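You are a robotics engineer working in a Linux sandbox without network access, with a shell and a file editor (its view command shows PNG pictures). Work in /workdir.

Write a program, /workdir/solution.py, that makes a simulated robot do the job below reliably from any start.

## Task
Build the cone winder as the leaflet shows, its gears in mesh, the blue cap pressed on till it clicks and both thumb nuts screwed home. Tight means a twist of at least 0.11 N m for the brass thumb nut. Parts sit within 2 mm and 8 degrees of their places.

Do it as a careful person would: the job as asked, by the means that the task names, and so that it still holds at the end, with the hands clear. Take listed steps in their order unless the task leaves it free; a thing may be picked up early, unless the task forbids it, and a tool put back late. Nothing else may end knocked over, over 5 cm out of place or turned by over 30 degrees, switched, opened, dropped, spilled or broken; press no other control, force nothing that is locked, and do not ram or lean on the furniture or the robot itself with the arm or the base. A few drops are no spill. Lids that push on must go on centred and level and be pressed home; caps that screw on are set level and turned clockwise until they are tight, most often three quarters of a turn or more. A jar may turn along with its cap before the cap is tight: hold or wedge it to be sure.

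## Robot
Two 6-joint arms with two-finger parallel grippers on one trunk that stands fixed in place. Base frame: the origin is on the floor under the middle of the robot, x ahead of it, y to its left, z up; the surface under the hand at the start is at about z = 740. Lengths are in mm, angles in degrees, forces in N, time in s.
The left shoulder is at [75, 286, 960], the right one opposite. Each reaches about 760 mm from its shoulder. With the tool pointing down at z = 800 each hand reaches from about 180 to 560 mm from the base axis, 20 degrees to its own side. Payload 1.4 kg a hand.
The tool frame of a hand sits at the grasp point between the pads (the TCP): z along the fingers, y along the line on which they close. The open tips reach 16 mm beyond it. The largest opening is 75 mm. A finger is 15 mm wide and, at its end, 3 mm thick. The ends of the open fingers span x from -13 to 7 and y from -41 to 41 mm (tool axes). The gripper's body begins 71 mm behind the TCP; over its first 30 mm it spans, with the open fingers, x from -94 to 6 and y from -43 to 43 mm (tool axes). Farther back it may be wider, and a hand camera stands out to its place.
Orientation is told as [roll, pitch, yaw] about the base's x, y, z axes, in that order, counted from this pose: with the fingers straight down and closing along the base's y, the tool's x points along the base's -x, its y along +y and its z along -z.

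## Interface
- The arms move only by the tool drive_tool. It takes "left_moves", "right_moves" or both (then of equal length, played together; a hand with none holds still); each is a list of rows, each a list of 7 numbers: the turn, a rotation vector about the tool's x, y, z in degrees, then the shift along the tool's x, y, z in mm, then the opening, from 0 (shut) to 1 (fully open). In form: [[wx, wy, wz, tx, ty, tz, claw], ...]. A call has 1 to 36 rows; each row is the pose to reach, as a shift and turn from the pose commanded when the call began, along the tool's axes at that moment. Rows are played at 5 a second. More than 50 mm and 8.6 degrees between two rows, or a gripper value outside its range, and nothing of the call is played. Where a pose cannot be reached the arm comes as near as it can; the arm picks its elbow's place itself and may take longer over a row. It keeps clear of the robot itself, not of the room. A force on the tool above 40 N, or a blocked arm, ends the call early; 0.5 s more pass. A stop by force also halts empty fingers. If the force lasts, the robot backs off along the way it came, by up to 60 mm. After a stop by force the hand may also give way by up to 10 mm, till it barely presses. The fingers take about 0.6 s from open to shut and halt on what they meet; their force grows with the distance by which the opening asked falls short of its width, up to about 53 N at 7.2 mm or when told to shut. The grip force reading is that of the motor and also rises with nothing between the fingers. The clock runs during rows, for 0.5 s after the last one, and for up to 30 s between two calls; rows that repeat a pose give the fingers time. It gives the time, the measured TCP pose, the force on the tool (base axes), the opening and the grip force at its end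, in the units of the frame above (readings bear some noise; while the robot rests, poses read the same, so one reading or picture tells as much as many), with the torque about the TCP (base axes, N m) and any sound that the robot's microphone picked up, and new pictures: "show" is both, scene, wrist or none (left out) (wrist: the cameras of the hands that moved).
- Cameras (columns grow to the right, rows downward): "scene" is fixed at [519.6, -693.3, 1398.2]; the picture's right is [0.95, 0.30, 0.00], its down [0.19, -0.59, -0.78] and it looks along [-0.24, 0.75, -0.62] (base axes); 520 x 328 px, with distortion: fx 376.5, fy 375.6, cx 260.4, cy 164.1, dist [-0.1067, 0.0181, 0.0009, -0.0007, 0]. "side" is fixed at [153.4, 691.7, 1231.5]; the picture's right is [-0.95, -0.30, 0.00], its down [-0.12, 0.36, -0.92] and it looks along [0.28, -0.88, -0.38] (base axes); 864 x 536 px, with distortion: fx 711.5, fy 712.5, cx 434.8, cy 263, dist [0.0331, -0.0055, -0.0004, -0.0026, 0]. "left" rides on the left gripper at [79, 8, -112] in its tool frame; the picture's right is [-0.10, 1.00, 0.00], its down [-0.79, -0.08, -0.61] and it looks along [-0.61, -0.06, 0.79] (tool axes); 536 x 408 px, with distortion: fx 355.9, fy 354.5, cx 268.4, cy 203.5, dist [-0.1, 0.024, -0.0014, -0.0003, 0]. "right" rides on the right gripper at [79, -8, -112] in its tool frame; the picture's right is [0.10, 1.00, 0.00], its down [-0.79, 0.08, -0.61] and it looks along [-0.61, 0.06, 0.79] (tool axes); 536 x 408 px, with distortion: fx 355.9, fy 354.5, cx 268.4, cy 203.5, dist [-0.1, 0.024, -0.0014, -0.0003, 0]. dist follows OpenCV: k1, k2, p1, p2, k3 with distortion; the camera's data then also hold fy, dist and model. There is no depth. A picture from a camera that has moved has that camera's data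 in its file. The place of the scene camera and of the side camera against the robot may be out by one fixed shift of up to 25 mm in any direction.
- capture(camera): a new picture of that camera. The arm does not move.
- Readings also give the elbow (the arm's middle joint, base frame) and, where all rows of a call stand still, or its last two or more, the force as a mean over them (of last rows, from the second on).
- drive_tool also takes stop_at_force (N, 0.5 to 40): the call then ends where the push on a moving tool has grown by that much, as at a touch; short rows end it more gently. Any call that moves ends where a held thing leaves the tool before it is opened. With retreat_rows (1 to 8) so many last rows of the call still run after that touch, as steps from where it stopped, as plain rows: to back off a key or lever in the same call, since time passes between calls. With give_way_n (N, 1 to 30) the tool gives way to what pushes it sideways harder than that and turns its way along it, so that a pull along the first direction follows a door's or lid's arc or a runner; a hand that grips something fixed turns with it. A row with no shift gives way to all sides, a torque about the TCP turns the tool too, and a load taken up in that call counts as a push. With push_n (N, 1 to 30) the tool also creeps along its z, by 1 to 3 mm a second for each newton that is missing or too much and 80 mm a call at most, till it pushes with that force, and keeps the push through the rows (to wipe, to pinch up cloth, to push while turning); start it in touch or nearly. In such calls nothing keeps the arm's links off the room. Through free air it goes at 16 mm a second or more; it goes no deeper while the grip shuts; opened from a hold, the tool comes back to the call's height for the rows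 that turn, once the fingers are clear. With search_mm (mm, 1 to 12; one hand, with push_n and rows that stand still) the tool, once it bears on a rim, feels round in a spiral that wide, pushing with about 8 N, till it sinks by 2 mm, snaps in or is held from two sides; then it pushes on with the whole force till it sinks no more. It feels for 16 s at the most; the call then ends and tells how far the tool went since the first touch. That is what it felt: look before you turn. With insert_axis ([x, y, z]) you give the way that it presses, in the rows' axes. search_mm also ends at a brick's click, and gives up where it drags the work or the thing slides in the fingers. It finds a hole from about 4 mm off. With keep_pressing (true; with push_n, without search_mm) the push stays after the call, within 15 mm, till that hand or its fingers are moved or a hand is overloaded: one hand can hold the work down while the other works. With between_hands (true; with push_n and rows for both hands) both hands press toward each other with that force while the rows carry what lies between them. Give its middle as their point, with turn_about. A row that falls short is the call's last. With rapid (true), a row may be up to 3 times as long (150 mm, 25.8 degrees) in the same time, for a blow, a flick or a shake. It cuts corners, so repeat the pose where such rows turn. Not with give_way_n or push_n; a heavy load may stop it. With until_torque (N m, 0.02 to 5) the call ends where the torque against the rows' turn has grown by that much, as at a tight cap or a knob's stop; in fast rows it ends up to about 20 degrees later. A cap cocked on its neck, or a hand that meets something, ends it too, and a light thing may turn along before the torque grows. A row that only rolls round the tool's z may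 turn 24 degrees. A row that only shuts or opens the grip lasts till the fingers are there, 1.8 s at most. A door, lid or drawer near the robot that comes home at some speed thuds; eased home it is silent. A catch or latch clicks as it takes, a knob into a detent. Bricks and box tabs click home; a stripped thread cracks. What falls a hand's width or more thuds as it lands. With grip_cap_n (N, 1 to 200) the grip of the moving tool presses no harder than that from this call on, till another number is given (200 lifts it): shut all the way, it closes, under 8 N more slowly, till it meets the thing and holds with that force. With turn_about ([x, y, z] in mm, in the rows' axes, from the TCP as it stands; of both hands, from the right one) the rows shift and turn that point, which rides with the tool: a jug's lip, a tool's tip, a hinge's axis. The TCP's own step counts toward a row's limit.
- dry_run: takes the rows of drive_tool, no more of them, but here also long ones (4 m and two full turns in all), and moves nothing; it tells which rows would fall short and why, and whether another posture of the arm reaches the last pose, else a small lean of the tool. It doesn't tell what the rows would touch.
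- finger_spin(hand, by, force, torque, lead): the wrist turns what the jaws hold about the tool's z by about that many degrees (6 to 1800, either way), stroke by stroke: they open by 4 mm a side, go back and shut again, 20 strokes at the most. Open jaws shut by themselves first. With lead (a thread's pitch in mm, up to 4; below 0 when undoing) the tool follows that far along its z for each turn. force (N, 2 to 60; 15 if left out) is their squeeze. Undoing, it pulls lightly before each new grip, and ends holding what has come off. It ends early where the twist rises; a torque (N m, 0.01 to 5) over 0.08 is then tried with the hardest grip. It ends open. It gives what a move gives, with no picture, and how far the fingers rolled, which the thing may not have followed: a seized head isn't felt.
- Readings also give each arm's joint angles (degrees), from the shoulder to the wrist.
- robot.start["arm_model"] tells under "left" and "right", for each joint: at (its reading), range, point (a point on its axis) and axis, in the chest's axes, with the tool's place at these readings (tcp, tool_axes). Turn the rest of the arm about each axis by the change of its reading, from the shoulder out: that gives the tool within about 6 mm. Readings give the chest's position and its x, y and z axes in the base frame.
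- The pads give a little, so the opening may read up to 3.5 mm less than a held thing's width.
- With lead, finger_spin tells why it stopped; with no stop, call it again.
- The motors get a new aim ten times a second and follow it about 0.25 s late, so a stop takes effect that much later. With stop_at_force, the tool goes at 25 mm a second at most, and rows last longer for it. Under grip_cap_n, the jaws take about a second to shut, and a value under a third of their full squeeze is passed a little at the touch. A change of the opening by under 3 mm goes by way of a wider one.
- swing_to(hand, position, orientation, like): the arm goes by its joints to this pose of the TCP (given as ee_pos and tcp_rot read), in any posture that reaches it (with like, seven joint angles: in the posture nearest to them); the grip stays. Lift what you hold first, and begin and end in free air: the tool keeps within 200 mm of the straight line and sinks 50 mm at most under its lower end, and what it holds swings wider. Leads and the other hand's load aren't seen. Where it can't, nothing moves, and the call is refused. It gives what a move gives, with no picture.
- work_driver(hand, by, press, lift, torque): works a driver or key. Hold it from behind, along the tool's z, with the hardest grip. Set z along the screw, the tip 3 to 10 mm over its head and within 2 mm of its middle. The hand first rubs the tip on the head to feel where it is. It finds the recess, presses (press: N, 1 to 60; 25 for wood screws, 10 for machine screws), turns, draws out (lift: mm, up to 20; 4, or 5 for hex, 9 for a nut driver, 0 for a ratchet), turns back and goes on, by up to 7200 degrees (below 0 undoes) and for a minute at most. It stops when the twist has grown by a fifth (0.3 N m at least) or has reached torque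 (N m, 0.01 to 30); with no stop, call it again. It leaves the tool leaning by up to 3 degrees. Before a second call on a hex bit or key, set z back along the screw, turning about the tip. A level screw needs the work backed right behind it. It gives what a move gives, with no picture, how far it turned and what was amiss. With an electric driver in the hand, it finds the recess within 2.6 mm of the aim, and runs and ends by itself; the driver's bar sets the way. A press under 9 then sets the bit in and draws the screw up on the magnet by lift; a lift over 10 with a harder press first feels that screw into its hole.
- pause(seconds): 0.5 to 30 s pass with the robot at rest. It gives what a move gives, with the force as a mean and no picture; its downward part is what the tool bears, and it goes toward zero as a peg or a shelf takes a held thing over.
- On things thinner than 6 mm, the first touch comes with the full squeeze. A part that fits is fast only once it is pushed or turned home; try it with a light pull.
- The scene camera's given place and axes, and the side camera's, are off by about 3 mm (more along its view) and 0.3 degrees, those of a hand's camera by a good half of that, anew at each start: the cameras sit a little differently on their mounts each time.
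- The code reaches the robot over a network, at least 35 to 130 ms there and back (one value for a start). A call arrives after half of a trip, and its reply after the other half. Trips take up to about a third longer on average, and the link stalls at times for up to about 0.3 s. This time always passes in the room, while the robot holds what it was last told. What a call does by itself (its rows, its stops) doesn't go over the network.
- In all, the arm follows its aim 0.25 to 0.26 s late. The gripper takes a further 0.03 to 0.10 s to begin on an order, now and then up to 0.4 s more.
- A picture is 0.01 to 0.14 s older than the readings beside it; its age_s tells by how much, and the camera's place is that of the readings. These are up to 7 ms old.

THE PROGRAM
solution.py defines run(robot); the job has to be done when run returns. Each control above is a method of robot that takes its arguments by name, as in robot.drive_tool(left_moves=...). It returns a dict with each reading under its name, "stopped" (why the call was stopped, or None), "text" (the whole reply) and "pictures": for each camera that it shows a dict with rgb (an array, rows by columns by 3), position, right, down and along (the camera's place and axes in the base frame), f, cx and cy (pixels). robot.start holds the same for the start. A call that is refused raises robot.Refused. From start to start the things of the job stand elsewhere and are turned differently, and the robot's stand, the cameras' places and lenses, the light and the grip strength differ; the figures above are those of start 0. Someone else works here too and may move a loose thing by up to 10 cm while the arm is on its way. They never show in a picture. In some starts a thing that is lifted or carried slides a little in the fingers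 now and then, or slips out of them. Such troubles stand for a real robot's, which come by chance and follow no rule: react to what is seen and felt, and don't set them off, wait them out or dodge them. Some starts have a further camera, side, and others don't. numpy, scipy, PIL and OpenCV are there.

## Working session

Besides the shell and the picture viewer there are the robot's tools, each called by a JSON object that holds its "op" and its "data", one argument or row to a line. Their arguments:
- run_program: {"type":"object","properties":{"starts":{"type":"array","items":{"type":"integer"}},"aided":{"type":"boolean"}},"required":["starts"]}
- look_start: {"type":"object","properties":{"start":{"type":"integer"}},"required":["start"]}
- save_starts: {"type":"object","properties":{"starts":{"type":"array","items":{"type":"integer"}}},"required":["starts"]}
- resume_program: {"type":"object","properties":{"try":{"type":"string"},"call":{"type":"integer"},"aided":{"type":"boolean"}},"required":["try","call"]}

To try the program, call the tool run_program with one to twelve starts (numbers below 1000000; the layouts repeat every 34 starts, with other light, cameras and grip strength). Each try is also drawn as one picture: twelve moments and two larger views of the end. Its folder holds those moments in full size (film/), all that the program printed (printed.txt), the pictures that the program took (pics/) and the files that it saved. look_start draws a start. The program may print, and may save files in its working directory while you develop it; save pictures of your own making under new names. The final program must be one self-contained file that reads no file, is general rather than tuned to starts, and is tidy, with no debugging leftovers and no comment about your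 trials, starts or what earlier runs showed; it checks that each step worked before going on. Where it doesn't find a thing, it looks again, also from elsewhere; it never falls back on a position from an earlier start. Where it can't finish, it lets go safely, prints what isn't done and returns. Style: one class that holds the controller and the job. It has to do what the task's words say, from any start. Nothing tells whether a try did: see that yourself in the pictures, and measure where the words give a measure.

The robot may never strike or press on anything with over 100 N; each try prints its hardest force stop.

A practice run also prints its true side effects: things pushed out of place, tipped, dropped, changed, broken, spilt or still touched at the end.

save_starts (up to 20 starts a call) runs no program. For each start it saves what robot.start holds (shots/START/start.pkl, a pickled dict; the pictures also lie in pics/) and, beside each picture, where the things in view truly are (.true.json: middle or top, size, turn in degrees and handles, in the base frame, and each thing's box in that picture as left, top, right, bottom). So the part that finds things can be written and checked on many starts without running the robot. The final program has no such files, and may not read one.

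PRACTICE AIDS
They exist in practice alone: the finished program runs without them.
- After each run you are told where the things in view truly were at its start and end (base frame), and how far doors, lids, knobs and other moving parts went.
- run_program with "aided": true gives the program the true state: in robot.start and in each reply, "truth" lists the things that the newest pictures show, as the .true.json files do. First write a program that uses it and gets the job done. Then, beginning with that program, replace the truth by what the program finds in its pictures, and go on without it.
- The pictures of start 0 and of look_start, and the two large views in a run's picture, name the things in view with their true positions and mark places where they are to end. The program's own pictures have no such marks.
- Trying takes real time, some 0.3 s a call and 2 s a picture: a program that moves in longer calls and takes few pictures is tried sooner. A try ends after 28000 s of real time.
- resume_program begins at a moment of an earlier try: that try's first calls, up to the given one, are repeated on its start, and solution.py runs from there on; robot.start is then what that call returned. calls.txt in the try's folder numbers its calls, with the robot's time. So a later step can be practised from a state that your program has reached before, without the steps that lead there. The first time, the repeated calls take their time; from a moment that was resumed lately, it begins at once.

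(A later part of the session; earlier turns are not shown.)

```bash
cd /workdir/dev; cat src/c_models.py
```

```text
# ---------------------------------------------------------------- the winder

TABLE = 740.0
BENCH = ((205, 720), (-440, 300))
PLATE = 13.7
LEFT_SHAFT = Record(at=(0, 53.3), top=74.6)
MIDDLE_SHAFT = Record(at=(0, -7.33), top=44.2)
SPINDLE = Record(at=(0, -45.35), top=135.0)
TAB = Record(at=(-42.1, -86.15), top=29.0)
SHAFTS = (LEFT_SHAFT, MIDDLE_SHAFT, SPINDLE)
WASHER = 15.3
GEAR_SEAT = 15.9
CAP_SEAT = 35.4
SQUARE_SEAT = 50.0
CONE_SEAT = 62.1
CRANK_YAW = -90.0
PITCH = 1.25
UPRIGHT = 8.0


def part_kind(name, solids, patch, tone, grip=None, fall=None, period=360.0, yaws=(0,), grain=1.5, least=0.38):
    """A kind of part. Its frame lies at its foot, on the axis of its hole.

    patch is the radius and height of a ring on its top and tone the mean and spread of the colour seen there.
    period is the turn after which it fits again. It is sought at yaws on a grid of grain, and a sighting
    from afar needs a score of least.
    """
    return Record(name=name, model=shape(*solids), height=max(solid.high for solid in solids), patch=patch,
                  tone=np.array(tone), grip=grip, fall=fall, period=period, yaws=yaws, grain=grain, least=least)


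def grip(width, floor, at=(0, 0), yaws=None):
    """How a part is held: its width, a point between the pads, the finger tips' depth below it, and the turns allowed."""
    return Record(width=width, at=np.array([*at, floor + 6.0]), below=6.0, yaws=yaws)


def fall(core, lies, tips_at, holds):
    """How a part may lie after a fall, and how it is stood up again.

    core is the middle (x, z) and radius of a plain piece of its body. lies lists the leans at which it comes to
    rest, each with its turns about its own axis. Let go at a lean under tips_at, it drops back onto its foot.
    holds lists the heights at which it may be gripped, each with its width there.
    """
    return Record(core=np.array([core[0], 0.0, core[1]]), radius=core[2], lies=lies, tips_at=tips_at, holds=holds)


def bore(height, radius=4.1, through=True):
    return mark(drum(radius, 0, height, rims=(True, through)))


BASE = part_kind(
    "base",
    [block(59.6, 104.6, PLATE - 12, PLATE - 2.35, at=(0, -2.75), rounded=True, sign=-1, trust=0.5),
     mark(block(6.15, 37.75, 0, PLATE, at=(-49.0, 17.25), sign=1)),
     block(3.0, 7.03, PLATE, TAB.top, at=TAB.at, trust=0.4),
     *[mark(drum(3.8, 0, PLATE + 0.5, at=at, sign=1, trust=0.6))
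       for at in ((-50.05, 92.3), (50.05, 92.3), (50.05, -98.25), (-50.05, -48.25))],
     *[mark(drum(10.15, 0, WASHER, at=shaft.at, sign=1)) for shaft in SHAFTS],
     *[drum(3.95, WASHER, shaft.top, at=shaft.at, rims=(False, False), trust=0.4) for shaft in SHAFTS]],
    patch=(32, PLATE), tone=((-0.45, -0.31, -0.2), (0.25, 0.045, 0.04)), grain=3.0)
SMALL_GEAR = part_kind(
    "small gear",
    [teeth(12, [(11.7, 1.95), (15, 1.65), (17.3, 0.7)], 9.8), drum(11.13, 9.8, 33.05), block(7.78, 7.78, 33.05, 43.3),
     bore(43.3, 4.0)],
    patch=(6, 25), tone=((-0.2, -0.1, -0.19), (0.25, 0.035, 0.05)),
    fall=fall((0, 18, 5), {100: (0, 10, 20), 180: (0,)}, 43, ((21, 22.2), (27, 22.2), (5, 34))),
    grip=grip(22.2, 13), period=90, yaws=np.arange(0, 90, 7.5))
BRASS_GEAR = part_kind(
    "brass gear",
    [teeth(18, [(19.1, 2.0), (22.5, 1.67), (24.8, 0.77)], 8.9), drum(10.1, 8.9, 17.9), bore(17.9)],
    patch=(15, 9), tone=((-0.42, 0.055, 0.22), (0.33, 0.03, 0.085)),
    fall=fall((0, 6, 9), {90: (0,), 160: (0, 7, 14), 180: (0,)}, 70, ((15, 20.2), (4.5, 49))),
    grip=grip(20.2, 10.5), period=20, yaws=(0, 5, 10, 15))
LARGE_GEAR = part_kind(
    "large gear",
    [teeth(30, [(34.1, 1.96), (37.5, 1.66), (39.8, 0.76)], 9.5), drum(12.1, 9.5, 33.8), block(7.8, 7.8, 33.8, 45.0),
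     bore(45.0)],
    patch=(27, 9.5), tone=((-0.4, 0.58, -0.23), (0.3, 0.09, 0.05)),
    fall=fall((0, 9, 16), {130: (0, 4, 8), 180: (0,)}, 70, ((21, 24.2), (28, 24.2))),
    grip=grip(24.2, 13), period=180, yaws=(0, 3, 6, 9))
CRANK = part_kind(
    "crank",
    [block(13.07, 13.07, 0, 11.7), mark(block(8.7, 8.7, 0, 11.7)), block(24.4, 8.65, 0, 8.7, at=(-37.45, 0)),
     drum(8.85, 8.7, 48, at=(-51.1, 0), rims=(True, False)),
     drum(8.85, 48, 53, 4.9, at=(-51.1, 0), rims=(False, True))],
    patch=(11, 11.8), tone=((-0.62, -0.14, -0.26), (0.2, 0.03, 0.04)),
    fall=fall((-28, 4, 3), {93: (90, 270), 90: (180,), 145: (0,)}, 35, ((26, 17.7), (38, 17.7))),
    grip=grip(17.7, 14, at=(-51.1, 0)), yaws=np.arange(0, 360, 5), least=0.48)
CONE_PLATE = part_kind(
    "cone plate", [drum(26.2, 0, 12.1), mark(block(8.35, 8.35, 0, 12.1))],
    patch=(18, 12), tone=((-0.4, 0.13, 0.02), (0.3, 0.025, 0.035)),
    fall=fall((0, 6, 15), {90: (0,)}, 70, ((6, 52),)),
    grip=grip(52, 3), period=90, yaws=np.arange(0, 90, 10))
CAP = part_kind(
    "blue cap", [drum(8.87, 0, 12), bore(12, through=False)],
    patch=(4, 12.8), tone=((-0.2, -0.45, -0.72), (0.3, 0.07, 0.08)),
    fall=fall((0, 6, 3), {88: (0,), 135: (0,), 180: (0,)}, 50, ((6, 17.8),)),
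    grip=grip(17.8, 3), period=0, least=0.5)
CONE = part_kind(
    "cone", [drum(20.15, 0, 12.4, rims=(True, False)), drum(20.15, 12.4, 60, 12.1, rims=(False, True)), bore(60, 4.7)],
    patch=(6, 35), tone=((0.03, 0.035, 0.065), (0.25, 0.035, 0.03)),
    fall=fall((0, 27, 7), {85: (0,), 99: (0,), 180: (0,)}, 38, ((8, 40),)),
    grip=grip(40, 3), period=0)
NUT = part_kind(
    "thumb nut",
    [drum(10.5, 0, 5.2, rims=(True, False), trust=0.6), drum(13.4, 5.2, 14, rims=(True, False)),
     drum(13.4, 14, 14.8, 12.6, rims=(False, True)), bore(14.8, 4.65)],
    patch=(9, 14.8), tone=((-0.14, 0.05, 0.31), (0.35, 0.03, 0.08)),
    fall=fall((0, 9, 6), {90: (0,), 125: (0,), 155: (0,), 180: (0,)}, 48, ((10, 26),)),
    grip=grip(26, 4), period=0)
GUIDE = part_kind(
    "yarn guide",
    [block(14.8, 10.8, 0, 17.7), drum(5.3, 17.7, 75, rims=(True, False)), block(9.5, 3.5, 75, 93.5, trust=0.0)],
    patch=(9, 17), tone=((-0.62, -0.29, -0.21), (0.2, 0.05, 0.04)),
    fall=fall((0, 35, 2), {82: (0, 90), 95: (0, 90)}, 24, ((38, 10.4), (50, 10.4), (62, 10.4))),
    grip=grip(10.4, 42, yaws=(-8, 0, 8, 172, 180, 188)), period=180, yaws=np.arange(0, 180, 10), least=0.5)
KINDS = (LARGE_GEAR, CAP, CONE_PLATE, BRASS_GEAR, CRANK, GUIDE, SMALL_GEAR, CONE, NUT, NUT)
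# What the hands keep clear of: the robot's own slab and shoulders and, counted from the winder's base,
# the other kit on its left and the slanting leaflet behind it.
TRUNK = shape(block(120, 435, 0, 882, at=(52, 0)), *[drum(75, 882, 1020, at=(75, y)) for y in (-286, 286)])
SURROUNDINGS = shape(block(105, 200, 0, 43, at=(0, 480)),
                     *[block(100, 400, 0, high, at=(235 + 0.85 * high, 0)) for high in (20, 60, 100, 140)])


# ---------------------------------------------------------------- the hand

PAD = np.array([1.4, 0.0, 10.0])
WIDEST = 75.0


def finger_outline(gap):
    """The silhouette of both fingers, as the hand's own camera sees them."""
    back = np.array([[6.8, 2.76, 13], [6.8, 5.06, 0], [6.8, 6.96, -11], [6.8, 9.24, -17], [6.8, 20.56, -44]])
    front = np.array([[-14, -0.27, 4], [-26, 0.38, -10], [-42, 1.73, -26]])
    tip = np.array([[6.8, 0.5, 14.43], [6.8, 1.7, 14.43]])
    return shape(*[line((points + [0, gap / 2, 0]) * [1, side, 1], np.array(outward) * [1, side, 1])
                   for side in (-1, 1) for points, outward in ((back, (0, 1, 0)), (front, (0, -1, 0)), (tip, (0, 0, 1)))])


def box_corners(xs, ys, zs):
    return np.array([(x, y, z) for x in xs for y in ys for z in zs], float)


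def hand_hulls(gap):
    """The fingers and the palm, in the tool's frame."""
    finger = np.array([[6.8, 0, 16], [6.8, 2.3, 16], [-4, 0, 16], [-4, 2.3, 16], [6.8, 0, -10], [6.8, 23.5, -48],
                       [6.8, 23.5, -62], [6.8, 3, -62], [-45, 2, -28], [-45, 3, -62], [-45, 15, -62]])
    fingers = [(finger + [0, gap / 2, 0]) * [1, side, 1] for side in (-1, 1)]
    return [hull(points) for points in (*fingers, box_corners((-94, 8), (-50, 50), (-58, -100)))]


def hand_points(gap):
    """Points on the hand's surface in the tool's frame: those of the fingers and those of its body."""
    fingers = []
    for z in np.linspace(16, -62, 17):
        front = np.interp(z, (-58, -43, -30, -20, 0, 16), (-94, -67, -47, -35, -17, -4))
        thick = np.interp(z, (-48, -12, 0, 16), (23.5, 7.2, 5.0, 2.3))
        share = np.linspace(0, 1, int((6.8 - front) / 8) + 3)
        fingers += [(6.8 + (front - 6.8) * k, thick + (min(thick, 5 + 8 * (z < -50)) - thick) * k, z) for k in share]
        fingers += [(6.8, 0, z), (front, 0, z), (6.8, thick / 2, z)]
    fingers = np.vstack([(np.array(fingers) + [0, gap / 2, 0]) * [1, side, 1] for side in (-1, 1)])
    across = np.linspace(-43, 43, 13)
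    body = [box_corners((7, -4, -15, -75, -85, -94), across, [-62]), box_corners(range(-69, -15, 7), across, [-71]),
            box_corners((7, -94), across, (-80, -101)), box_corners((-20, -45, -70), (-43, 43), (-85, -101)),
            box_corners((-15, -73, -125), (-29, 0, 29), (-140, -190)), box_corners(range(0, 70, 10), [0], [-120]),
            box_corners((68, 88, 108), (-22, 0, 22), (-104, -122, -142))]
    return fingers, np.vstack(body)


def hand_pose(point, yaw, tilt):
    """The tool's pose with the pads' middle at a point, heading along yaw and the fingers tilted outward."""
    axes = turn([0, 0, yaw]) @ turn([0, -tilt, 0]) @ np.diag([-1.0, 1.0, -1.0])
    return frame(np.asarray(point, float) - axes @ PAD, axes)


def grip_pose(grip, pose, yaw, tilt):
    """The tool's pose that holds a part which rests at a pose."""
    lowest = 6 * np.cos(np.radians(tilt)) + 5.4 * np.sin(np.radians(abs(tilt)))
    return hand_pose(carry(pose, grip.at) + [0, 0, lowest - grip.below], yaw, tilt)


def rise_over(kind, grip, pose):
    """How far the finger tips have to rise from a grip to pass over the part."""
    return grip.below - lowest_point(kind.model, -pose[:3, :3]) - grip.at @ pose[2, :3]


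def squeezed(pose, grip):
    """Where a part at a pose in the tool's frame comes to lie when the fingers shut on it."""
    point, axis = carry(pose, grip.at), pose[:3, 2]
    return frame(point * [1, 0, 1], turn(np.degrees(np.cross(axis, axis * [1, 0, 1])))) @ frame(-point) @ pose


def crowding(room):
    """A cost that grows as the room round the hand shrinks; above 100 it doesn't fit."""
    return np.interp(room, (-3, 0, 2, 5, 12), (200, 30, 8, 2.5, 0))


def toppling(kind, lean):
    """A cost for letting a part go at a lean."""
    return np.interp(lean, (0, kind.fall.tips_at / 2, kind.fall.tips_at, 90, 100, 180), (0, 2, 32, 30, 46, 75))


def heading_of(tool):
    return np.degrees(np.arctan2(-tool[0, 1], tool[1, 1]))


def tilt_of(tool):
    return np.degrees(np.arctan2(-tool[..., 2, 0], -tool[..., 2, 2]))
```

```bash
cd /workdir/dev; cat x16.py; cat hook.py; cat brief.py; ls ../runs | tail -15
```

```text
def experiment(w):
    steps, begin = w.steps, w.begin
    def wrapped():
        def one(name, step):
            def go():
                w.note('STEP', name); step(); w.checkpoint(name.replace(' ', '_'))
            return go
        return {name: one(name, step) for name, step in steps().items()}
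    def begun():
        begin(); w.checkpoint('survey')
    w.steps, w.begin = wrapped, begun
    w.build()
    print('end', w.t)
import pickle, time, os, traceback, base64, zlib
np.set_printoptions(precision=1, suppress=True, linewidth=200)


RESUME = None


class Proxy:
    def __init__(s, robot, owner):
        s.r, s.o, s.start, s.Refused, s.n, s.log = robot, owner, robot.start, robot.Refused, 0, []
        s.drop = None

    def __getattr__(s, name):
        def call(**kw):
            s.o.flush()
            key = [k for k in kw if k.endswith('_moves')]
            if name == 'drive_tool' and s.drop is not None and len(kw[key[0]]) > 4:
                rows = [list(r) for r in kw[key[0]]]; k = int(s.drop * len(rows)); s.drop = None
                rows = rows[:k + 3]; gap = s.o.reply[key[0][:-5] + 'finger_gap']
                for r in rows[k:]: r[6] = min(1, (gap + 10) / 75)
                s.r.drive_tool(**{key[0]: rows}); s.n += 1; s.log.append(('injected', {}, {}))
                r = s.r.drive_tool(**{key[0]: [[0] * 7] * 3}); r['stopped'] = 'left the tool'
                s.o.note('  INJECTED at row', k, r[key[0][:-5] + 'ee_pos'])
            else:
                r = getattr(s.r, name)(**kw)
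            s.n += 1
            s.log.append((name, kw, r))
            if 'truth' in r: s.o.truth = r['truth']
            if 'time' in r:
                s.o.t = r['time']
                extra = [l for l in r['text'].split('\n') if not l.startswith(('time', 'left_', 'right_', 'chest', 'left joints', 'right joints', 'truth'))]
                extra = [l[:110] for l in extra if not l.startswith('stops so far')]
                if extra or r.get('stopped'): s.o.note('  ROBOT', extra)
            return r
        return call


class Dev(WinderBuilder):
    def __init__(s, robot):
        s.pending, s.count, s.t, s.truth, s.t0 = None, 0, 0, [], time.time()
        s.file = open('log.txt', 'w'); s.views = []
        if RESUME:
            s.robot = Proxy(robot, s); s.restore('/workdir/runs/%s/ck_%s.pkl' % RESUME); s.reply = robot.start
        else:
            super().__init__(Proxy(robot, s))

    def note(s, *things):
        text = ' '.join('%.2f' % t if isinstance(t, (float, np.floating)) else str(t) for t in things)
        s.file.write('[%d %.0f/%.0f] %s\n' % (s.robot.n, s.t, time.time() - s.t0, text)); s.file.flush()

    def look(s, arm, *a, **k):
        v = super().look(arm, *a, **k)
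        s.count += 1; s.pending = v; v.call = len(s.robot.log) - 1; f = getattr(v, 'base_fit', None)
        s.note('  look', s.count, arm.side[0], v.tool[:3, 3], 'h%.1f t%.1f' % (heading_of(v.tool), tilt_of(v.tool)),
               *(('base', v.on_base, f.support, int(f.count), offset(s.base, f.pose), 'sd', np.sqrt(np.diag(f.spread))[:3]) if f else ()))
        return v

    def flush(s):
        v, s.pending = s.pending, None
        if v is None: return
        s.views.append(dict(n=s.count, call=v.call, lens=v.lens, eye=v.eye, tool=v.tool, gap=v.gap, side=v.arm.side, on_base=v.on_base, base=s.base, truth=s.truth, blockers=v.blockers,
            parts=[(p.kind.name, p.pose) for p in s.parts], held=(v.arm.held.part.kind.name, v.tool @ v.arm.held.pose) if v.arm.held else None))
        im = cv2.resize(v.smooth, None, fx=2, fy=2, interpolation=cv2.INTER_CUBIC)
        im = np.clip(255 * (np.maximum(im, 0) / 255.) ** .7, 0, 255).astype(np.uint8)
        things = [(m, p, (0, 255, 255)) for m, p in s.standing()]
        if v.arm.held: things.append((v.arm.held.part.kind.model, v.tool @ v.arm.held.pose, (255, 0, 255)))
        for m, p, col in things:
            others = [h for mm, pp, _ in things if pp is not p for h in placed(mm.hulls, pp)]
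            for u in sight(v, m, p, others).pixels: cv2.circle(im, tuple(np.int32(np.round(u * 2 + .5))), 1, col, -1)
        im = np.ascontiguousarray(im[::-1, ::-1, ::-1]); cv2.putText(im, str(s.count), (5, 30), 0, 1, (0, 0, 255), 2)
        cv2.imwrite('v%03d.jpg' % s.count, im)

    def true_of(s, kind):
        key = {'small gear': 'small', 'brass gear': 'brass g', 'large gear': 'large', 'crank': 'crank', 'cone plate': 'cone p', 'blue cap': 'blue', 'cone': 'winding', 'thumb nut': 'brass t', 'yarn guide': 'yarn'}[kind.name]
        return 'T' + ';'.join('%d,%d,%d y%d t%d f%d' % (*t['centre'], t['yaw'], t['tilt'], t['foot_top_z'][0]) for t in s.truth if t['name'].startswith(key))

    def checkpoint(s, name):
        state = {k: v for k, v in s.__dict__.items() if k not in ('robot', 'file', 'pending', 'reply', 't0', 'truth', 'views') and not callable(v)}
        state = {k: v for k, v in state.items() if k not in ('steps', 'begin', 'bring', 'screw_home')}
        kinds = [p.kind for p in s.parts]; state['calls'] = s.robot.n
        for p in s.parts: p.kind = None
        pickle.dump(state, open('ck_%s.pkl' % name, 'wb'))
        for p, k in zip(s.parts, kinds): p.kind = k
        s.note('CHECKPOINT', name)

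    def restore(s, path):
        s.__dict__.update(pickle.load(open(path, 'rb')))
        for p, k in zip(s.parts, KINDS): p.kind = k
        s.robot.n = s.calls if 'calls' in s.__dict__ else 0



def run(robot):
    w = Dev(robot)
    try:
        experiment(w)
    except Exception:
        print(traceback.format_exc()[-500:]); w.note(traceback.format_exc())
    w.flush()
    pickle.dump((robot.start, w.robot.log), open('log.pkl', 'wb'))
    pickle.dump(w.views, open('views.pkl', 'wb'))
import sys,glob,re
n=sys.argv[1] if len(sys.argv)>1 else sorted(glob.glob('/workdir/runs/[0-9]*'))[-1].split('/')[-1][:3]
for d in sorted(glob.glob('/workdir/runs/%s_*'%n)):
    try: L=open(d+'/log.txt').read().split('\n')
    except OSError: continue
    out=[]; extra=[]
    for l in L:
        m=re.match(r'\[(\d+) (\d+)/(\d+)\] (.*)',l)
        if not m:
            pass
            continue
        t=m.group(4); T=m.group(2),m.group(3)
        if t.startswith('STEP'): out.append(t[5:].replace('nut over the ','n.').replace(' gear','').replace('cone plate','plate').replace('blue ','').replace('yarn ','')+':')
        elif t.startswith('plan'): out[-1]+=re.search(r' (left|right) ',t).group(1)[0]+t.split()[-4][:-3]+' '
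        elif t.startswith('  hole'): out[-1]+='x'
        elif t.startswith('  rubbed'): out[-1]+='o'
        elif t.startswith('seated'): out[-1]+=' (%s %s)'%(re.search(r' 0(\.\d\d)',t).group(1),re.search(r'\[(.*?)\]',t).group(1).split()[2])
        elif t.startswith(('TROUBLE','FAILED','set down')) or 'ROBOT' in t and 'snap' not in t and 'torque' not in t: extra.append('    '+l[:130])
    print(d.split('/')[-1],'/'.join(T),' '.join(out)); print('\n'.join(extra[:8])) if extra else 0
032_start87
032_start88
032_start89
033_start100
033_start101
033_start90
033_start91
033_start92
033_start93
033_start94
033_start95
033_start96
033_start97
033_start98
033_start99
```

```bash
cd /workdir/runs/033_start91; grep -n "STEP yarn" log.txt; sed -n '/STEP yarn/,$p' log.txt | cut -c1-230 | head -70; cat printed.txt
```

```text
261:[429 779/1534] STEP yarn guide
[429 779/1534] STEP yarn guide
[429 779/1535] plan yarn guide right 0.00 -105.20 -82.00 2.20
[432 792/1552]   look 95 r [ 542.8 -365.   869.3] h-104.5 t0.2 base False 0.00 0 [0. 0. 0. 0. 0. 0.] sd [1.1 0.8 1. ]
[432 792/1552] located yarn guide 0.66 [ 1.9 -0.9  1.2  0.   0.1  0.1] T539,-363,787 y-114 t0 f740
[438 800/1563]   look 96 r [ 540.9 -368.   795. ] h-105.0 t0.3 base False 0.00 0 [0. 0. 0. 0. 0. 0.] sd [1.1 0.8 1. ]
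[438 800/1563] at grip 0.11 [ 4.1  0.3  3.9  0.2 -0.6 -0.2]
[438 800/1563] TROUBLE the yarn guide isn't between the fingers
[440 803/1568] plan yarn guide right 30.00 58.85 82.00 2.41
[443 811/1580]   look 97 r [ 502.4 -426.9  878.4] h58.9 t29.8 base True 0.73 36 [ 0.1 -2.4 -3.5 -0.3  0.1 -0. ] sd [0.2 1.2 0.6]
[443 811/1581] located yarn guide 0.11 [ 2.5 -5.6  1.   0.   0.  -1.7] T599,-391,748 y-116 t96 f733
[443 811/1581] TROUBLE the yarn guide isn't where it was
[447 818/1590]   look 98 r [ 439.3 -168.4  855. ] h17.9 t10.0 base True 0.87 119 [ 0.4 -0.8  0.3 -0.1 -0.  -0. ] sd [0.2 0.1 0.2]
[447 818/1590] seated yarn guide 0.11 9.39 [ 0.6  0.   8.4 -0.   0.1  0.7] T599,-391,748 y-116 t96 f733
[449 820/1594]   look 99 r [ 380.9 -129.   960.9] h26.1 t9.9 base True 0.88 96 [-0.  -0.7  0.  -0.1  0.  -0.1] sd [0.2 0.2 0.4]
[452 827/1605]   look 100 l [396.   51.6 963.7] h-34.9 t10.2 base True 0.88 82 [ 0.5 -0.8  1.  -0.1 -0.1  0. ] sd [0.2 0.3 0.5]
[454 830/1610]   look 101 l [311.1 122.9 940.8] h-34.0 t-5.5 base False 0.00 0 [0. 0. 0. 0. 0. 0.] sd [1.3 1.2 1.2]
[457 836/1620]   look 102 r [ 316.1 -211.1  940.3] h17.0 t-4.8 base True 0.87 19 [-0.3 -0.5 -0.6 -0.1  0.1 -0. ] sd [0.4 0.4 0.4]
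[459 838/1625]   look 103 r [ 423.9 -245.4  954.6] h6.5 t5.1 base True 0.85 98 [ 0.  -0.9 -0.5 -0.1  0.   0. ] sd [0.2 0.2 0.3]
[461 842/1631]   look 104 r [270.8 -69.9 947.5] h35.0 t-1.3 base True 0.90 78 [ 0.9 -0.1  0.6  0.1 -0.1 -0.1] sd [0.3 0.2 0.4]
[464 848/1642]   look 105 l [448.9 151.9 954.5] h-19.2 t5.4 base True 0.82 85 [-0.7  1.8 -1.7  0.3  0.1 -0. ] sd [0.2 0.4 0.4]
[466 852/1649]   look 106 l [282.8   8.7 946. ] h-35.0 t-1.6 base True 0.88 31 [ 0.8 -2.6  1.2 -0.2 -0.1 -0.1] sd [0.5 0.3 0.6]
[469 859/1659]   look 107 r [ 432.3 -141.5  970.5] h21.7 t15.1 base True 0.82 95 [ 0.1 -1.2 -0.3 -0.1  0.  -0.1] sd [0.2 0.2 0.4]
[472 866/1670]   look 108 l [439.8  78.4 971. ] h-29.1 t15.1 base True 0.83 91 [ 1.   1.3 -0.4  0.1 -0.   0.1] sd [0.2 0.3 0.4]
[472 866/1673] plan yarn guide right 0.00 98.03 -82.00 2.81
[475 878/1687]   look 109 r [ 235.7 -174.6  874.1] h97.5 t0.5 base False 0.00 0 [0. 0. 0. 0. 0. 0.] sd [0.8 1.  1. ]
[475 878/1687] located yarn guide 0.35 [ 1.7 -1.2  3.  -0.   0.1 -0.2] T599,-391,748 y-116 t96 f733
[479 883/1695]   look 110 r [ 240.3 -170.9  800.9] h98.0 t-0.1 base False 0.00 0 [0. 0. 0. 0. 0. 0.] sd [0.7 1.  1. ]
[479 883/1695] at grip 0.19 [ 0.2 -0.3  0.2  0.1  0.1 -0.2]
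[479 883/1695] TROUBLE the yarn guide isn't between the fingers
[481 886/1700] plan yarn guide right 0.00 97.83 -82.00 4.43
[484 889/1705]   look 111 r [ 239.9 -171.1  877.6] h97.5 t-0.2 base False 0.09 0 [ 0.1 -0.   0.1  0.  -0.  -0. ] sd [0.8 1.  1. ]
[484 889/1705] located yarn guide 0.35 [ -0.  -24.4  -2.3   0.    0.1   0.4] T599,-391,748 y-116 t96 f733
[484 889/1707] plan yarn guide right 0.00 90.21 -90.00 6.83
[486 892/1712]   look 112 r [ 240.2 -193.   875.6] h90.8 t0.1 base True 0.90 34 [ 0.8 -0.4  0.8  0.  -0.1 -0.1] sd [0.4 0.5 0.4]
[486 892/1713] located yarn guide 0.38 [-1.2  2.6 -1.1  0.  -0.  -0.4] T599,-391,748 y-116 t96 f733
[490 898/1720]   look 113 r [ 238.7 -191.8  796.3] h89.5 t-0.0 base False 0.00 0 [0. 0. 0. 0. 0. 0.] sd [0.7 0.8 0.9]
[490 898/1720] at grip 0.16 [ 1.3 -0.1  1.4  0.  -0.2  0.3]
[490 898/1720] TROUBLE the yarn guide isn't between the fingers
[492 900/1724] plan yarn guide right 0.00 89.77 -90.00 8.75
[495 904/1731]   look 114 r [ 238.9 -192.4  873.8] h89.5 t0.0 base True 0.90 35 [ 0.6 -0.5  0.4  0.  -0.1 -0.1] sd [0.4 0.5 0.4]
[495 904/1731] located yarn guide 0.27 [-8.9 -5.2  1.  -0.   0.1  0.5] T599,-391,748 y-116 t96 f733
[495 904/1731] TROUBLE the yarn guide isn't where it was
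[499 911/1741]   look 115 r [ 446.2 -157.4  856.3] h18.1 t10.5 base True 0.85 124 [ 0.2 -0.2  0.6  0.   0.   0. ] sd [0.2 0.1 0.2]
[499 911/1741] seated yarn guide 0.11 11.01 [-0.1  0.2 10.4 -0.1 -0.   0.2] T599,-391,748 y-116 t96 f733
[501 913/1745]   look 116 r [ 381.5 -125.   959.4] h26.3 t9.7 base True 0.88 97 [-0.3 -0.4 -0.1 -0.   0.1 -0.1] sd [0.2 0.2 0.3]
[504 920/1757]   look 117 l [397.2  53.5 962.8] h-34.7 t10.2 base True 0.87 81 [-0.6 -0.6  0.2 -0.1  0.1 -0. ] sd [0.2 0.3 0.4]
[506 923/1763]   look 118 l [312.3 120.7 940.1] h-34.1 t-5.6 base False 0.00 0 [0. 0. 0. 0. 0. 0.] sd [1.  0.9 1. ]
[509 929/1772]   look 119 r [ 322.8 -207.   942.2] h17.0 t-4.4 base True 0.88 23 [-0.6 -0.5 -0.9 -0.1  0.1  0. ] sd [0.3 0.4 0.4]
[511 932/1778]   look 120 r [ 426.9 -242.2  956.4] h6.7 t5.2 base True 0.85 98 [ 0.2 -0.7 -0.4 -0.1  0.   0. ] sd [0.2 0.2 0.3]
[513 936/1784]   look 121 r [268.3 -67.3 946.1] h34.7 t-0.4 base True 0.88 79 [ 0.5  0.1  0.2  0.1 -0.  -0.1] sd [0.3 0.2 0.4]
[516 943/1795]   look 122 l [446.4 158.6 956.9] h-19.2 t5.2 base True 0.82 84 [-0.6  1.  -1.1  0.1  0.1 -0. ] sd [0.2 0.3 0.4]
[518 947/1802]   look 123 l [282.7   3.  941.1] h-35.0 t-1.6 base True 0.84 34 [ 1.6  0.3  1.7 -0.  -0.2  0. ] sd [0.4 0.3 0.5]
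[521 954/1814]   look 124 r [ 423.8 -137.5  973.3] h21.9 t14.9 base True 0.84 95 [ 0.3 -1.5 -0.2 -0.1  0.  -0.1] sd [0.2 0.2 0.4]
[524 962/1826]   look 125 l [440.9  79.5 972.8] h-29.1 t15.4 base True 0.85 91 [-0.2  0.3 -0.2  0.   0.1  0. ] sd [0.2 0.3 0.4]
[524 962/1829] plan yarn guide right 30.00 56.20 82.00 2.67
[527 971/1841]   look 126 r [ 532.2 -438.3  881.9] h55.5 t29.9 base True 0.75 47 [-0.7 -1.2 -2.1 -0.2  0.   0.1] sd [0.2 0.6 0.3]
[527 971/1842] located yarn guide 0.31 [ 0.7  2.5 -1.1  0.   0.  -0.4] T599,-391,748 y-116 t96 f733
[533 978/1852]   look 127 r [ 564.7 -377.1  798.1] h55.8 t29.9 base True 0.59 39 [-0.  -0.2 -0.4  0.  -0.   0. ] sd [0.2 0.6 0.3]
[533 978/1852] at grip 0.24 [ 1.9 -2.1  0.  -0.1 -0.3  0. ]
[533 978/1852] TROUBLE the yarn guide isn't between the fingers
[535 981/1857] plan yarn guide right 45.00 55.82 82.00 4.07
[538 986/1863]   look 128 r [ 484.8 -496.3  870.9] h55.8 t44.6 base True 0.61 32 [-0.7 -0.6 -1.7 -0.2  0.1  0. ] sd [0.3 0.7 0.4]
[538 986/1864] located yarn guide 0.30 [ 2.   3.2 -1.4  0.   0.  -0.7] T599,-391,748 y-116 t96 f733
[543 993/1875]   look 129 r [ 564.4 -376.7  796.5] h54.8 t44.6 base True 0.54 32 [ 0.3 -1.2 -0.8  0.1 -0.   0. ] sd [0.3 1.2 0.3]
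[543 993/1875] at grip 0.23 [ 2.6  0.9 -1.1  0.3 -0.3  0.3]
[543 993/1875] TROUBLE the yarn guide isn't between the fingers
[545 996/1880] plan yarn guide right 25.00 55.12 82.00 4.77
[548 1000/1887]   look 130 r [ 540.6 -418.6  874.9] h54.4 t25.6 base True 0.76 51 [-0.2 -0.2 -0.5 -0.   0.   0. ] sd [0.2 0.6 0.4]
[548 1000/1888] located yarn guide 0.35 [-1.4 -1.  -1.3 -0.1 -0.1 -0. ] T599,-391,748 y-116 t96 f733
[552 1006/1897]   look 131 r [ 566.2 -375.9  796.4] h54.9 t24.9 base True 0.62 37 [ 0.3 -0.3 -0.7 -0.  -0.  -0. ] sd [0.2 0.6 0.3]
Stopped, as the yarn guide isn't between the fingers. Not done: yarn guide, crank's turn.
end 1209.6
```

```bash
cd /workdir/dev; cat sheet.py; python sheet.py 033_start91 95,96,97,109; cat t6.py; python t6.py 033_start91 right 430 444
```

```text
import cv2,numpy as np,sys
d=sys.argv[1]; ks=[int(k) for k in sys.argv[2].split(',')]; y0,y1,x0,x1=[int(v) for v in sys.argv[3].split(',')] if len(sys.argv)>3 else (300,816,330,750)
z=float(sys.argv[4]) if len(sys.argv)>4 else 1
ims=[]
for k in ks:
    im=cv2.resize(cv2.imread('/workdir/runs/%s/v%03d.jpg'%(d,k))[y0:y1,x0:x1],None,fx=z,fy=z,interpolation=cv2.INTER_AREA); cv2.putText(im,str(k),(3,20),0,.7,(0,0,255),2); ims.append(im)
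n=max(1,min(len(ims),1750//ims[0].shape[1]))
while len(ims)%n: ims.append(ims[0]*0)
cv2.imwrite('/workdir/view/t.png',np.vstack([np.hstack(ims[i:i+n]) for i in range(0,len(ims),n)]))
from lib import *
import sys
L=pickle.load(open('/workdir/runs/%s/log.pkl'%sys.argv[1],'rb'))[1]; h=sys.argv[2]
for i in range(int(sys.argv[3])-1,int(sys.argv[4])):
    n,kw,r=L[i]
    if 'time' in r: print(i+1,n,len(kw.get(h+'_moves',[])),r['time'],r[h+'_ee_pos'],r[h+'_tcp_rot'],r[h+'_joint angles'],r[h+'_force'],[l for l in r['text'].split('\n') if not l.startswith(('time', 'left_', 'right_', 'chest', 'left joints', 'right joints', 'truth'))])
430 drive_tool 36 788.7 [522.7, -293.9, 893.9] [2.8, 2.7, -62.9] [-5.2, 51.8, 0.0, 50.0, 77.2, 86.2, 57.8] [-7.1, 0.6, -0.2] []
431 drive_tool 12 791.7 [543.4, -369.0, 869.3] [0.0, -0.1, -109.6] [-13.2, 52.5, 0.0, 53.6, 73.8, 90.1, 96.4] [3.6, -0.7, 0.5] []
433 drive_tool 3 793.3 [549.3, -373.1, 861.6] [1.4, 0.2, -110.1] [-13.6, 52.8, 0.0, 55.0, 70.8, 89.9, 96.5] [2.5, 0.0, 0.5] []
434 drive_tool 9 795.7 [578.8, -377.3, 849.5] [9.7, 3.8, -110.5] [-14.1, 51.3, 0.0, 62.0, 56.6, 87.4, 97.0] [1.8, -1.1, 9.3] []
435 drive_tool 8 797.9 [537.1, -371.5, 794.2] [-0.9, -0.3, -110.4] [-13.7, 55.8, 0.0, 65.0, 60.1, 90.2, 96.7] [-2.4, -0.3, 0.9] []
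436 drive_tool 2 798.9 [540.7, -369.9, 795.7] [-0.1, -0.1, -109.9] [-13.4, 55.7, 0.0, 64.9, 59.6, 90.1, 96.5] [-0.3, -0.9, -0.4] []
437 drive_tool 2 799.9 [542.3, -369.9, 796.2] [0.3, -0.1, -109.8] [-13.3, 55.6, 0.0, 64.8, 59.3, 90.1, 96.4] [0.4, -1.2, 0.3] []
439 drive_tool 1 801.1 [542.4, -369.9, 796.4] [0.3, -0.1, -109.8] [-13.3, 55.6, 0.0, 64.8, 59.3, 90.1, 96.4] [1.5, -1.1, -0.4] []
440 drive_tool 5 802.7 [544.2, -370.2, 836.0] [0.6, 0.0, -109.7] [-13.4, 53.2, 0.0, 60.1, 66.1, 90.1, 96.3] [-0.5, 0.5, -1.3] []
441 drive_tool 2 805.4 [546.1, -370.4, 864.9] [0.6, 0.0, -109.6] [-13.3, 52.7, 0.0, 54.4, 72.3, 90.1, 96.2] [-4.1, 0.2, -0.6] []
442 drive_tool 26 811.2 [497.0, -428.1, 877.9] [2.6, -30.0, 53.3] [-22.1, 41.0, 0.0, 72.3, 61.2, 60.3, -74.5] [1.4, -0.2, -0.7] []
444 drive_tool 1 812.8 [497.0, -428.5, 878.3] [2.5, -30.0, 53.2] [-22.1, 40.9, 0.0, 72.3, 61.2, 60.3, -74.5] [3.3, -0.2, -0.3] []
```

View /workdir/view/t.png

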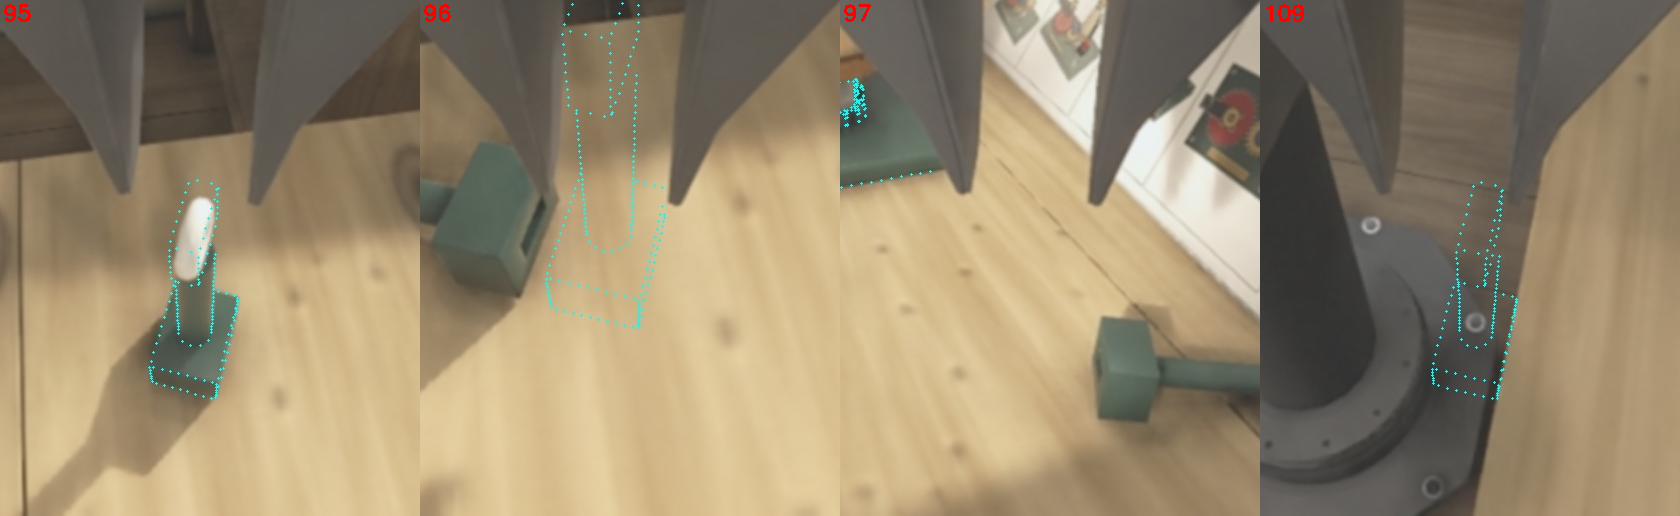

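```bash
cd /workdir/runs/033_start97; sed -n '/STEP blue/,$p' log.txt | cut -c1-200 | head -90; cat printed.txt
```

```text
[129 208/480] STEP blue cap
[129 208/482] plan blue cap right 10.00 0.00 54.00 3.84
[132 217/497]   look 33 r [313.6  70.8 796.1] h-0.0 t9.5 base True 0.63 32 [ 1.6  1.3  1.1  0.  -0.2  0.1] sd [0.6 0.5 0.4]
[132 217/498] located blue cap 0.82 [0.8 2.2 1.6 0.  0.  0. ] T320,68,747 y-61 t0 f740
[132 217/498] located thumb nut 0.56 [ 1.2  0.9  0.3 -0.  -0.   0. ] T373,-6,747 y-98 t0 f740;517,106,747 y-105 t0 f740
[136 221/503]   look 34 r [315.4  73.1 762.1] h0.1 t9.9 base False 0.55 14 [ 0.2  0.2  0.1  0.  -0.   0. ] sd [0.7 0.6 0.4]
[136 221/503] at grip 0.70 [ 0.1  0.1  0.7 -0.  -0.1 -0.1]
[139 223/510]   look 35 r [316.4  73.5 777.7] h0.1 t9.5 base True 0.62 22 [ 0.3  0.2  0.3 -0.  -0.   0. ] sd [0.7 0.6 0.4]
[139 223/510] held 16.60 0.79 24.66 [-0.1  0.2  0.4  0.1  0.1 -0. ] T320,69,763 y-62 t1 f756
[141 228/521]   look 36 r [511.2 -83.7 817. ] h54.3 t9.6 base True 0.78 134 [-0.6  1.   0.5  0.3  0.2 -0. ] sd [0.1 0.1 0.2]
[141 228/521] held 16.60 0.59 18.43 [-0.1 -0.   0.   0.3 -0.2  0. ] T514,-87,807 y-8 t1 f800
[141 228/521]   wider 0.67 21.67 [-2.1 -3.   3.2 -8.3  6.2 -0.4]
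[146 234/537]   hole 0 0 [2.5 3.2] [2.2 3.3] -4.72
[147 235/539]   lowered to 52.20 [ 1.   3.  -0.1  0.5 -0.4  0.1] [-2.1, -0.2, -1.1] 16.60
[152 241/553]   hole 1 0 [3.  2.6] [3.2 0.2] -4.63
[153 242/555]   lowered to 52.20 [ 4.7  2.3 -2.1  0.2 -1.   0.2] [6.7, 3.7, -1.2] 16.60
[154 242/558]   look 37 r [514.7 -79.6 806.1] h54.6 t20.9 base True 0.76 133 [-0.9 -1.5 -0.1  0.1  0.2 -0.1] sd [0.1 0.1 0.1]
[154 242/558] held 16.60 0.59 19.22 [ 0.1 -0.1 -0.1 -0.   0.   0.1] T519,-81,796 y-7 t11 f787
[159 248/572]   hole 2 0 [3.7 3. ] [3.4 1.7] -4.92
[160 249/574]   lowered to 52.20 [ 5.1  3.7 -2.   0.5 -0.8  0.2] [7.1, 5.9, -1.2] 16.60
[165 255/587]   hole 3 0 [2.6 2.5] [3.2 1.5] -4.83
[166 256/590]   lowered to 52.20 [ 4.1  3.  -2.   0.2 -0.5 -0.1] [8.1, 6.2, -0.6] 16.60
[167 256/593]   look 38 r [515.  -79.  806.5] h54.1 t21.0 base True 0.75 134 [-2.3 -1.8 -0.5 -0.1  0.3 -0.1] sd [0.1 0.2 0.1]
[167 256/593] held 16.60 0.56 17.76 [ 0.1 -0.   0.  -0.1  0.1  0.1] T519,-80,796 y-8 t11 f787
[172 262/607]   hole 4 0 [3.9 3.6] [3.7 1.9] -4.95
[173 263/609]   lowered to 52.20 [ 5.5  4.  -1.9  0.7 -0.7 -0.1] [10.1, 7.3, -1.8] 16.60
[178 269/623]   hole 5 0 [3.1 3.2] [3.2 1.5] -4.49
[179 270/627]   lowered to 52.20 [ 4.7  3.3 -2.1  0.4 -0.4 -0.1] [10.1, 7.1, -1.8] 16.60
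[180 270/629]   look 39 r [514.8 -79.1 806.6] h54.1 t21.0 base True 0.70 124 [-1.7 -1.  -0.6 -0.   0.1  0. ] sd [0.1 0.2 0.1]
[180 270/629] held 16.60 0.53 17.08 [ 0.  0.  0. -0.  0.  0.] T519,-80,796 y-8 t11 f787
[185 276/642]   hole 6 0 [3.7 3.3] [3.2 1.7] -4.75
[186 277/644]   lowered to 52.20 [ 5.3  3.8 -1.9  0.4 -0.6  0. ] [10.1, 8.9, -2.1] 16.60
[191 283/657]   hole 7 0 [3.7 3. ] [3.7 1.7] -4.81
[192 284/659]   lowered to 52.20 [ 4.8  3.6 -1.9  0.5 -0.6  0.5] [10.5, 10.4, -1.9] 16.60
[193 284/661]   look 40 r [514.7 -79.  806.8] h54.6 t21.2 base True 0.66 116 [-1.6 -1.1 -0.9 -0.   0.1 -0. ] sd [0.1 0.2 0.1]
[193 284/661] held 16.60 0.59 18.96 [ 0.   0.1 -0.   0.2 -0.2 -0. ] T519,-80,796 y-8 t11 f787
[198 290/674]   hole 8 0 [3.3 3. ] [3.3 1.7] -4.79
[199 291/676]   lowered to 52.20 [ 5.6  3.5 -1.9  0.5 -1.   0. ] [12.8, 11.5, -0.7] 16.60
[204 297/689]   hole 9 0 [3.3 2.5] [2.7 0.8] -4.23
[205 298/692]   lowered to 52.20 [ 5.2  4.  -2.1  0.7 -1.1  0.4] [9.5, 9.3, -2.3] 16.60
[206 298/694]   look 41 r [515.3 -78.5 806.7] h54.6 t21.6 base True 0.75 133 [-2.3 -1.8 -0.9 -0.1  0.3  0. ] sd [0.1 0.2 0.1]
[206 298/694] held 16.60 0.59 19.08 [ 0.   0.  -0.  -0.   0.1  0. ] T519,-80,796 y-8 t12 f787
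[211 305/708]   hole 10 0 [3.8 3.2] [3.8 1.7] -4.65
[212 306/711]   lowered to 52.20 [ 5.1  4.2 -1.9  0.4 -0.6  0.1] [14.5, 13.0, -2.5] 16.60
[217 312/724]   hole 11 0 [3.6 3. ] [3.4 1.5] -4.66
[218 313/726]   lowered to 52.20 [ 5.   4.1 -1.9  0.7 -0.8  0.3] [15.4, 13.5, -3.6] 16.60
[219 313/728]   look 42 r [514.8 -79.3 807. ] h54.4 t21.2 base True 0.64 112 [-1.3 -0.9 -0.7 -0.   0.  -0. ] sd [0.1 0.2 0.1]
[219 313/728] held 16.60 0.59 18.90 [-0.  0. -0. -0.  0. -0.] T519,-80,796 y-8 t11 f787
[219 313/728] TROUBLE the blue cap didn't find its place
[219 313/730] set down [ 391.7 -134.8  740.1] 20.34 0.35 54.40 4.54
[220 319/743] TROUBLE the right hand didn't get where it was sent
[220 319/747] set down [ 331.7 -164.8  740.1] 20.34 0.35 47.71 2.10
[221 324/756] TROUBLE the right hand didn't get where it was sent
[221 324/760] set down [ 331.7 -164.8  740.1] 20.34 0.49 41.81 3.50
[222 328/770] TROUBLE the right hand didn't get where it was sent
[222 328/772] set down [ 331.7 -164.8  740.1] 20.34 0.49 37.49 3.34
[223 333/782] TROUBLE the right hand didn't get where it was sent
[223 333/784] set down [ 331.7 -164.8  740.1] 20.34 0.49 34.25 3.25
[224 338/794] TROUBLE the right hand didn't get where it was sent
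[224 338/796] set down [ 331.7 -164.8  740.1] 20.34 0.49 32.11 3.10
[225 343/806] TROUBLE the right hand didn't get where it was sent
[225 343/808] set down [ 331.7 -164.8  740.1] 20.34 0.49 30.98 3.00
[226 347/819] TROUBLE the right hand didn't get where it was sent
[226 347/822] set down [ 331.7 -164.8  740.1] 20.34 0.49 30.21 2.88
[227 352/832] TROUBLE the right hand didn't get where it was sent
[227 352/834] set down [ 331.7 -164.8  740.1] 20.34 0.49 29.90 2.78
[228 356/844] TROUBLE the right hand didn't get where it was sent
[228 356/846] set down [ 331.7 -164.8  740.1] 20.34 0.49 29.73 2.69
[229 361/855] TROUBLE the right hand didn't get where it was sent
[229 361/858] set down [ 331.7 -164.8  740.1] 20.34 0.49 29.56 2.73
[230 366/867] TROUBLE the right hand didn't get where it was sent
[230 366/870] set down [ 331.7 -164.8  740.1] 20.34 0.49 29.36 2.71
[231 370/879] TROUBLE the right hand didn't get where it was sent
[231 370/881] set down [ 331.7 -164.8  740.1] 20.34 0.49 29.07 2.76
[232 375/890] TROUBLE the right hand didn't get where it was sent
[232 375/893] set down [ 331.7 -164.8  740.1] 20.34 0.49 29.03 2.72
[233 380/904] TROUBLE the right hand didn't get where it was sent
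Stopped, as the right hand didn't get where it was sent. Not done: blue cap, cone plate, cone, nut over the crank, nut over the cone, yarn guide, crank's turn.
The hands aren't back at rest, as the right hand didn't get where it was sent.
end 379.9
```

```bash
cd /workdir/dev; python t6.py 033_start97 right 139 160; python t6.py 033_start97 right 217 224;  python sheet.py 033_start97 35,36,37,42
```

```text
140 drive_tool 17 227.7 [516.6, -81.1, 819.4] [-1.7, -11.5, 57.1] [26.7, 59.8, 0.0, 50.7, 58.8, 85.7, -29.9] [-2.3, -0.6, 0.5] []
142 drive_tool 3 229.3 [519.7, -76.4, 809.6] [-2.6, -22.3, 58.0] [25.3, 50.4, 0.0, 71.7, 37.6, 80.4, -30.5] [3.5, 3.6, 1.3] []
143 drive_tool 2 230.2 [519.8, -76.1, 809.7] [-2.4, -22.6, 57.9] [25.2, 50.2, 0.0, 72.0, 37.3, 80.1, -30.4] [2.6, 2.4, 1.9] []
144 drive_tool 2 231.3 [520.2, -75.8, 810.3] [-2.5, -23.2, 58.0] [25.1, 49.7, 0.0, 72.9, 36.2, 79.8, -30.4] [2.0, 1.7, 0.4] []
145 drive_tool 3 232.5 [520.2, -75.8, 809.3] [-2.5, -23.2, 57.9] [25.1, 49.8, 0.0, 73.0, 36.1, 79.8, -30.4] [1.5, 2.8, 4.2] []
146 drive_tool 6 234.2 [520.0, -75.8, 808.3] [-2.5, -23.1, 57.8] [25.2, 49.9, 0.0, 73.0, 36.0, 79.9, -30.3] [-1.3, 0.3, 6.8] []
147 drive_tool 2 235.2 [518.9, -76.2, 811.6] [-2.1, -22.7, 57.6] [25.1, 49.9, 0.0, 72.1, 37.5, 79.8, -30.3] [-2.1, -0.2, -1.1] []
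148 drive_tool 2 236.2 [520.2, -76.7, 809.8] [-2.2, -23.1, 57.9] [25.0, 49.9, 0.0, 72.6, 36.6, 79.6, -30.5] [0.7, 2.0, 2.2] []
149 drive_tool 2 237.1 [520.7, -76.8, 810.7] [-2.6, -23.5, 58.1] [25.0, 49.5, 0.0, 73.3, 35.9, 79.7, -30.6] [5.7, 4.7, -0.3] []
150 drive_tool 2 238.1 [520.3, -76.9, 810.0] [-2.6, -23.5, 58.1] [25.0, 49.4, 0.0, 73.7, 35.5, 79.7, -30.6] [-2.0, 2.0, -0.6] []
151 drive_tool 3 239.3 [520.7, -76.7, 809.2] [-2.7, -23.6, 58.1] [25.0, 49.4, 0.0, 73.7, 35.3, 79.7, -30.6] [0.1, 2.5, 4.9] []
152 drive_tool 6 241.1 [520.1, -77.1, 808.1] [-2.2, -22.1, 56.8] [25.2, 50.8, 0.0, 71.3, 37.8, 80.5, -29.5] [-6.9, -0.9, 6.9] []
153 drive_tool 2 242.1 [520.3, -77.0, 810.3] [-2.8, -22.9, 58.2] [25.1, 49.8, 0.0, 72.7, 36.6, 80.1, -30.7] [6.7, 3.7, -1.2] []
155 drive_tool 2 243.2 [520.6, -76.8, 810.4] [-2.8, -23.5, 58.3] [25.0, 49.4, 0.0, 73.5, 35.7, 79.8, -30.8] [5.8, 5.1, 0.6] []
156 drive_tool 2 244.2 [520.2, -77.3, 810.1] [-2.8, -23.5, 58.2] [25.0, 49.2, 0.0, 73.9, 35.4, 79.8, -30.7] [3.7, 3.7, 1.1] []
157 drive_tool 2 245.3 [520.4, -77.4, 810.1] [-2.8, -23.5, 58.0] [25.0, 49.2, 0.0, 73.9, 35.3, 79.8, -30.5] [4.1, 5.0, -0.2] []
158 drive_tool 3 246.5 [520.7, -77.4, 809.1] [-2.8, -23.6, 57.9] [24.9, 49.3, 0.0, 74.0, 35.1, 79.8, -30.5] [1.6, 5.3, 3.1] []
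159 drive_tool 6 248.2 [519.8, -77.2, 808.3] [-1.9, -22.4, 56.7] [25.0, 50.5, 0.0, 71.6, 37.5, 80.0, -29.6] [-2.9, -0.1, 4.5] []
160 drive_tool 2 249.2 [519.7, -77.5, 810.1] [-2.4, -23.1, 57.8] [25.0, 49.6, 0.0, 73.0, 36.4, 79.8, -30.4] [7.1, 5.9, -1.2] []
217 drive_tool 6 311.6 [516.9, -79.7, 807.2] [-1.6, -22.1, 56.3] [24.9, 50.1, 0.0, 72.6, 37.4, 80.1, -29.3] [6.8, 8.2, 3.6] []
218 drive_tool 2 312.6 [516.8, -79.9, 809.2] [-2.0, -22.6, 57.6] [24.9, 49.4, 0.0, 73.5, 36.8, 79.7, -30.5] [15.4, 13.5, -3.6] []
220 drive_tool 15 319.1 [316.7, -193.5, 769.6] [6.2, -2.2, 50.1] [22.9, 28.5, 0.0, 121.3, 31.1, 83.5, -27.4] [0.6, 0.5, 0.5] []
221 drive_tool 7 323.6 [261.0, -216.2, 771.4] [3.8, -2.9, 44.2] [23.3, 17.2, 0.0, 138.6, 22.8, 85.4, -21.0] [1.4, 0.0, -1.6] []
222 drive_tool 9 328.5 [265.7, -212.5, 773.8] [2.3, -3.6, 39.9] [23.8, 16.7, 0.0, 138.2, 22.2, 86.8, -16.1] [0.0, 0.4, 1.9] []
223 drive_tool 8 333.2 [268.4, -205.2, 773.8] [1.2, -4.7, 36.7] [25.1, 16.5, 0.0, 138.4, 20.7, 87.9, -11.6] [-0.9, 1.1, 1.9] []
224 drive_tool 8 337.8 [274.1, -200.4, 775.6] [0.5, -5.6, 34.6] [25.7, 16.5, 0.0, 137.5, 20.5, 88.6, -8.9] [0.1, -0.5, 1.7] []
```

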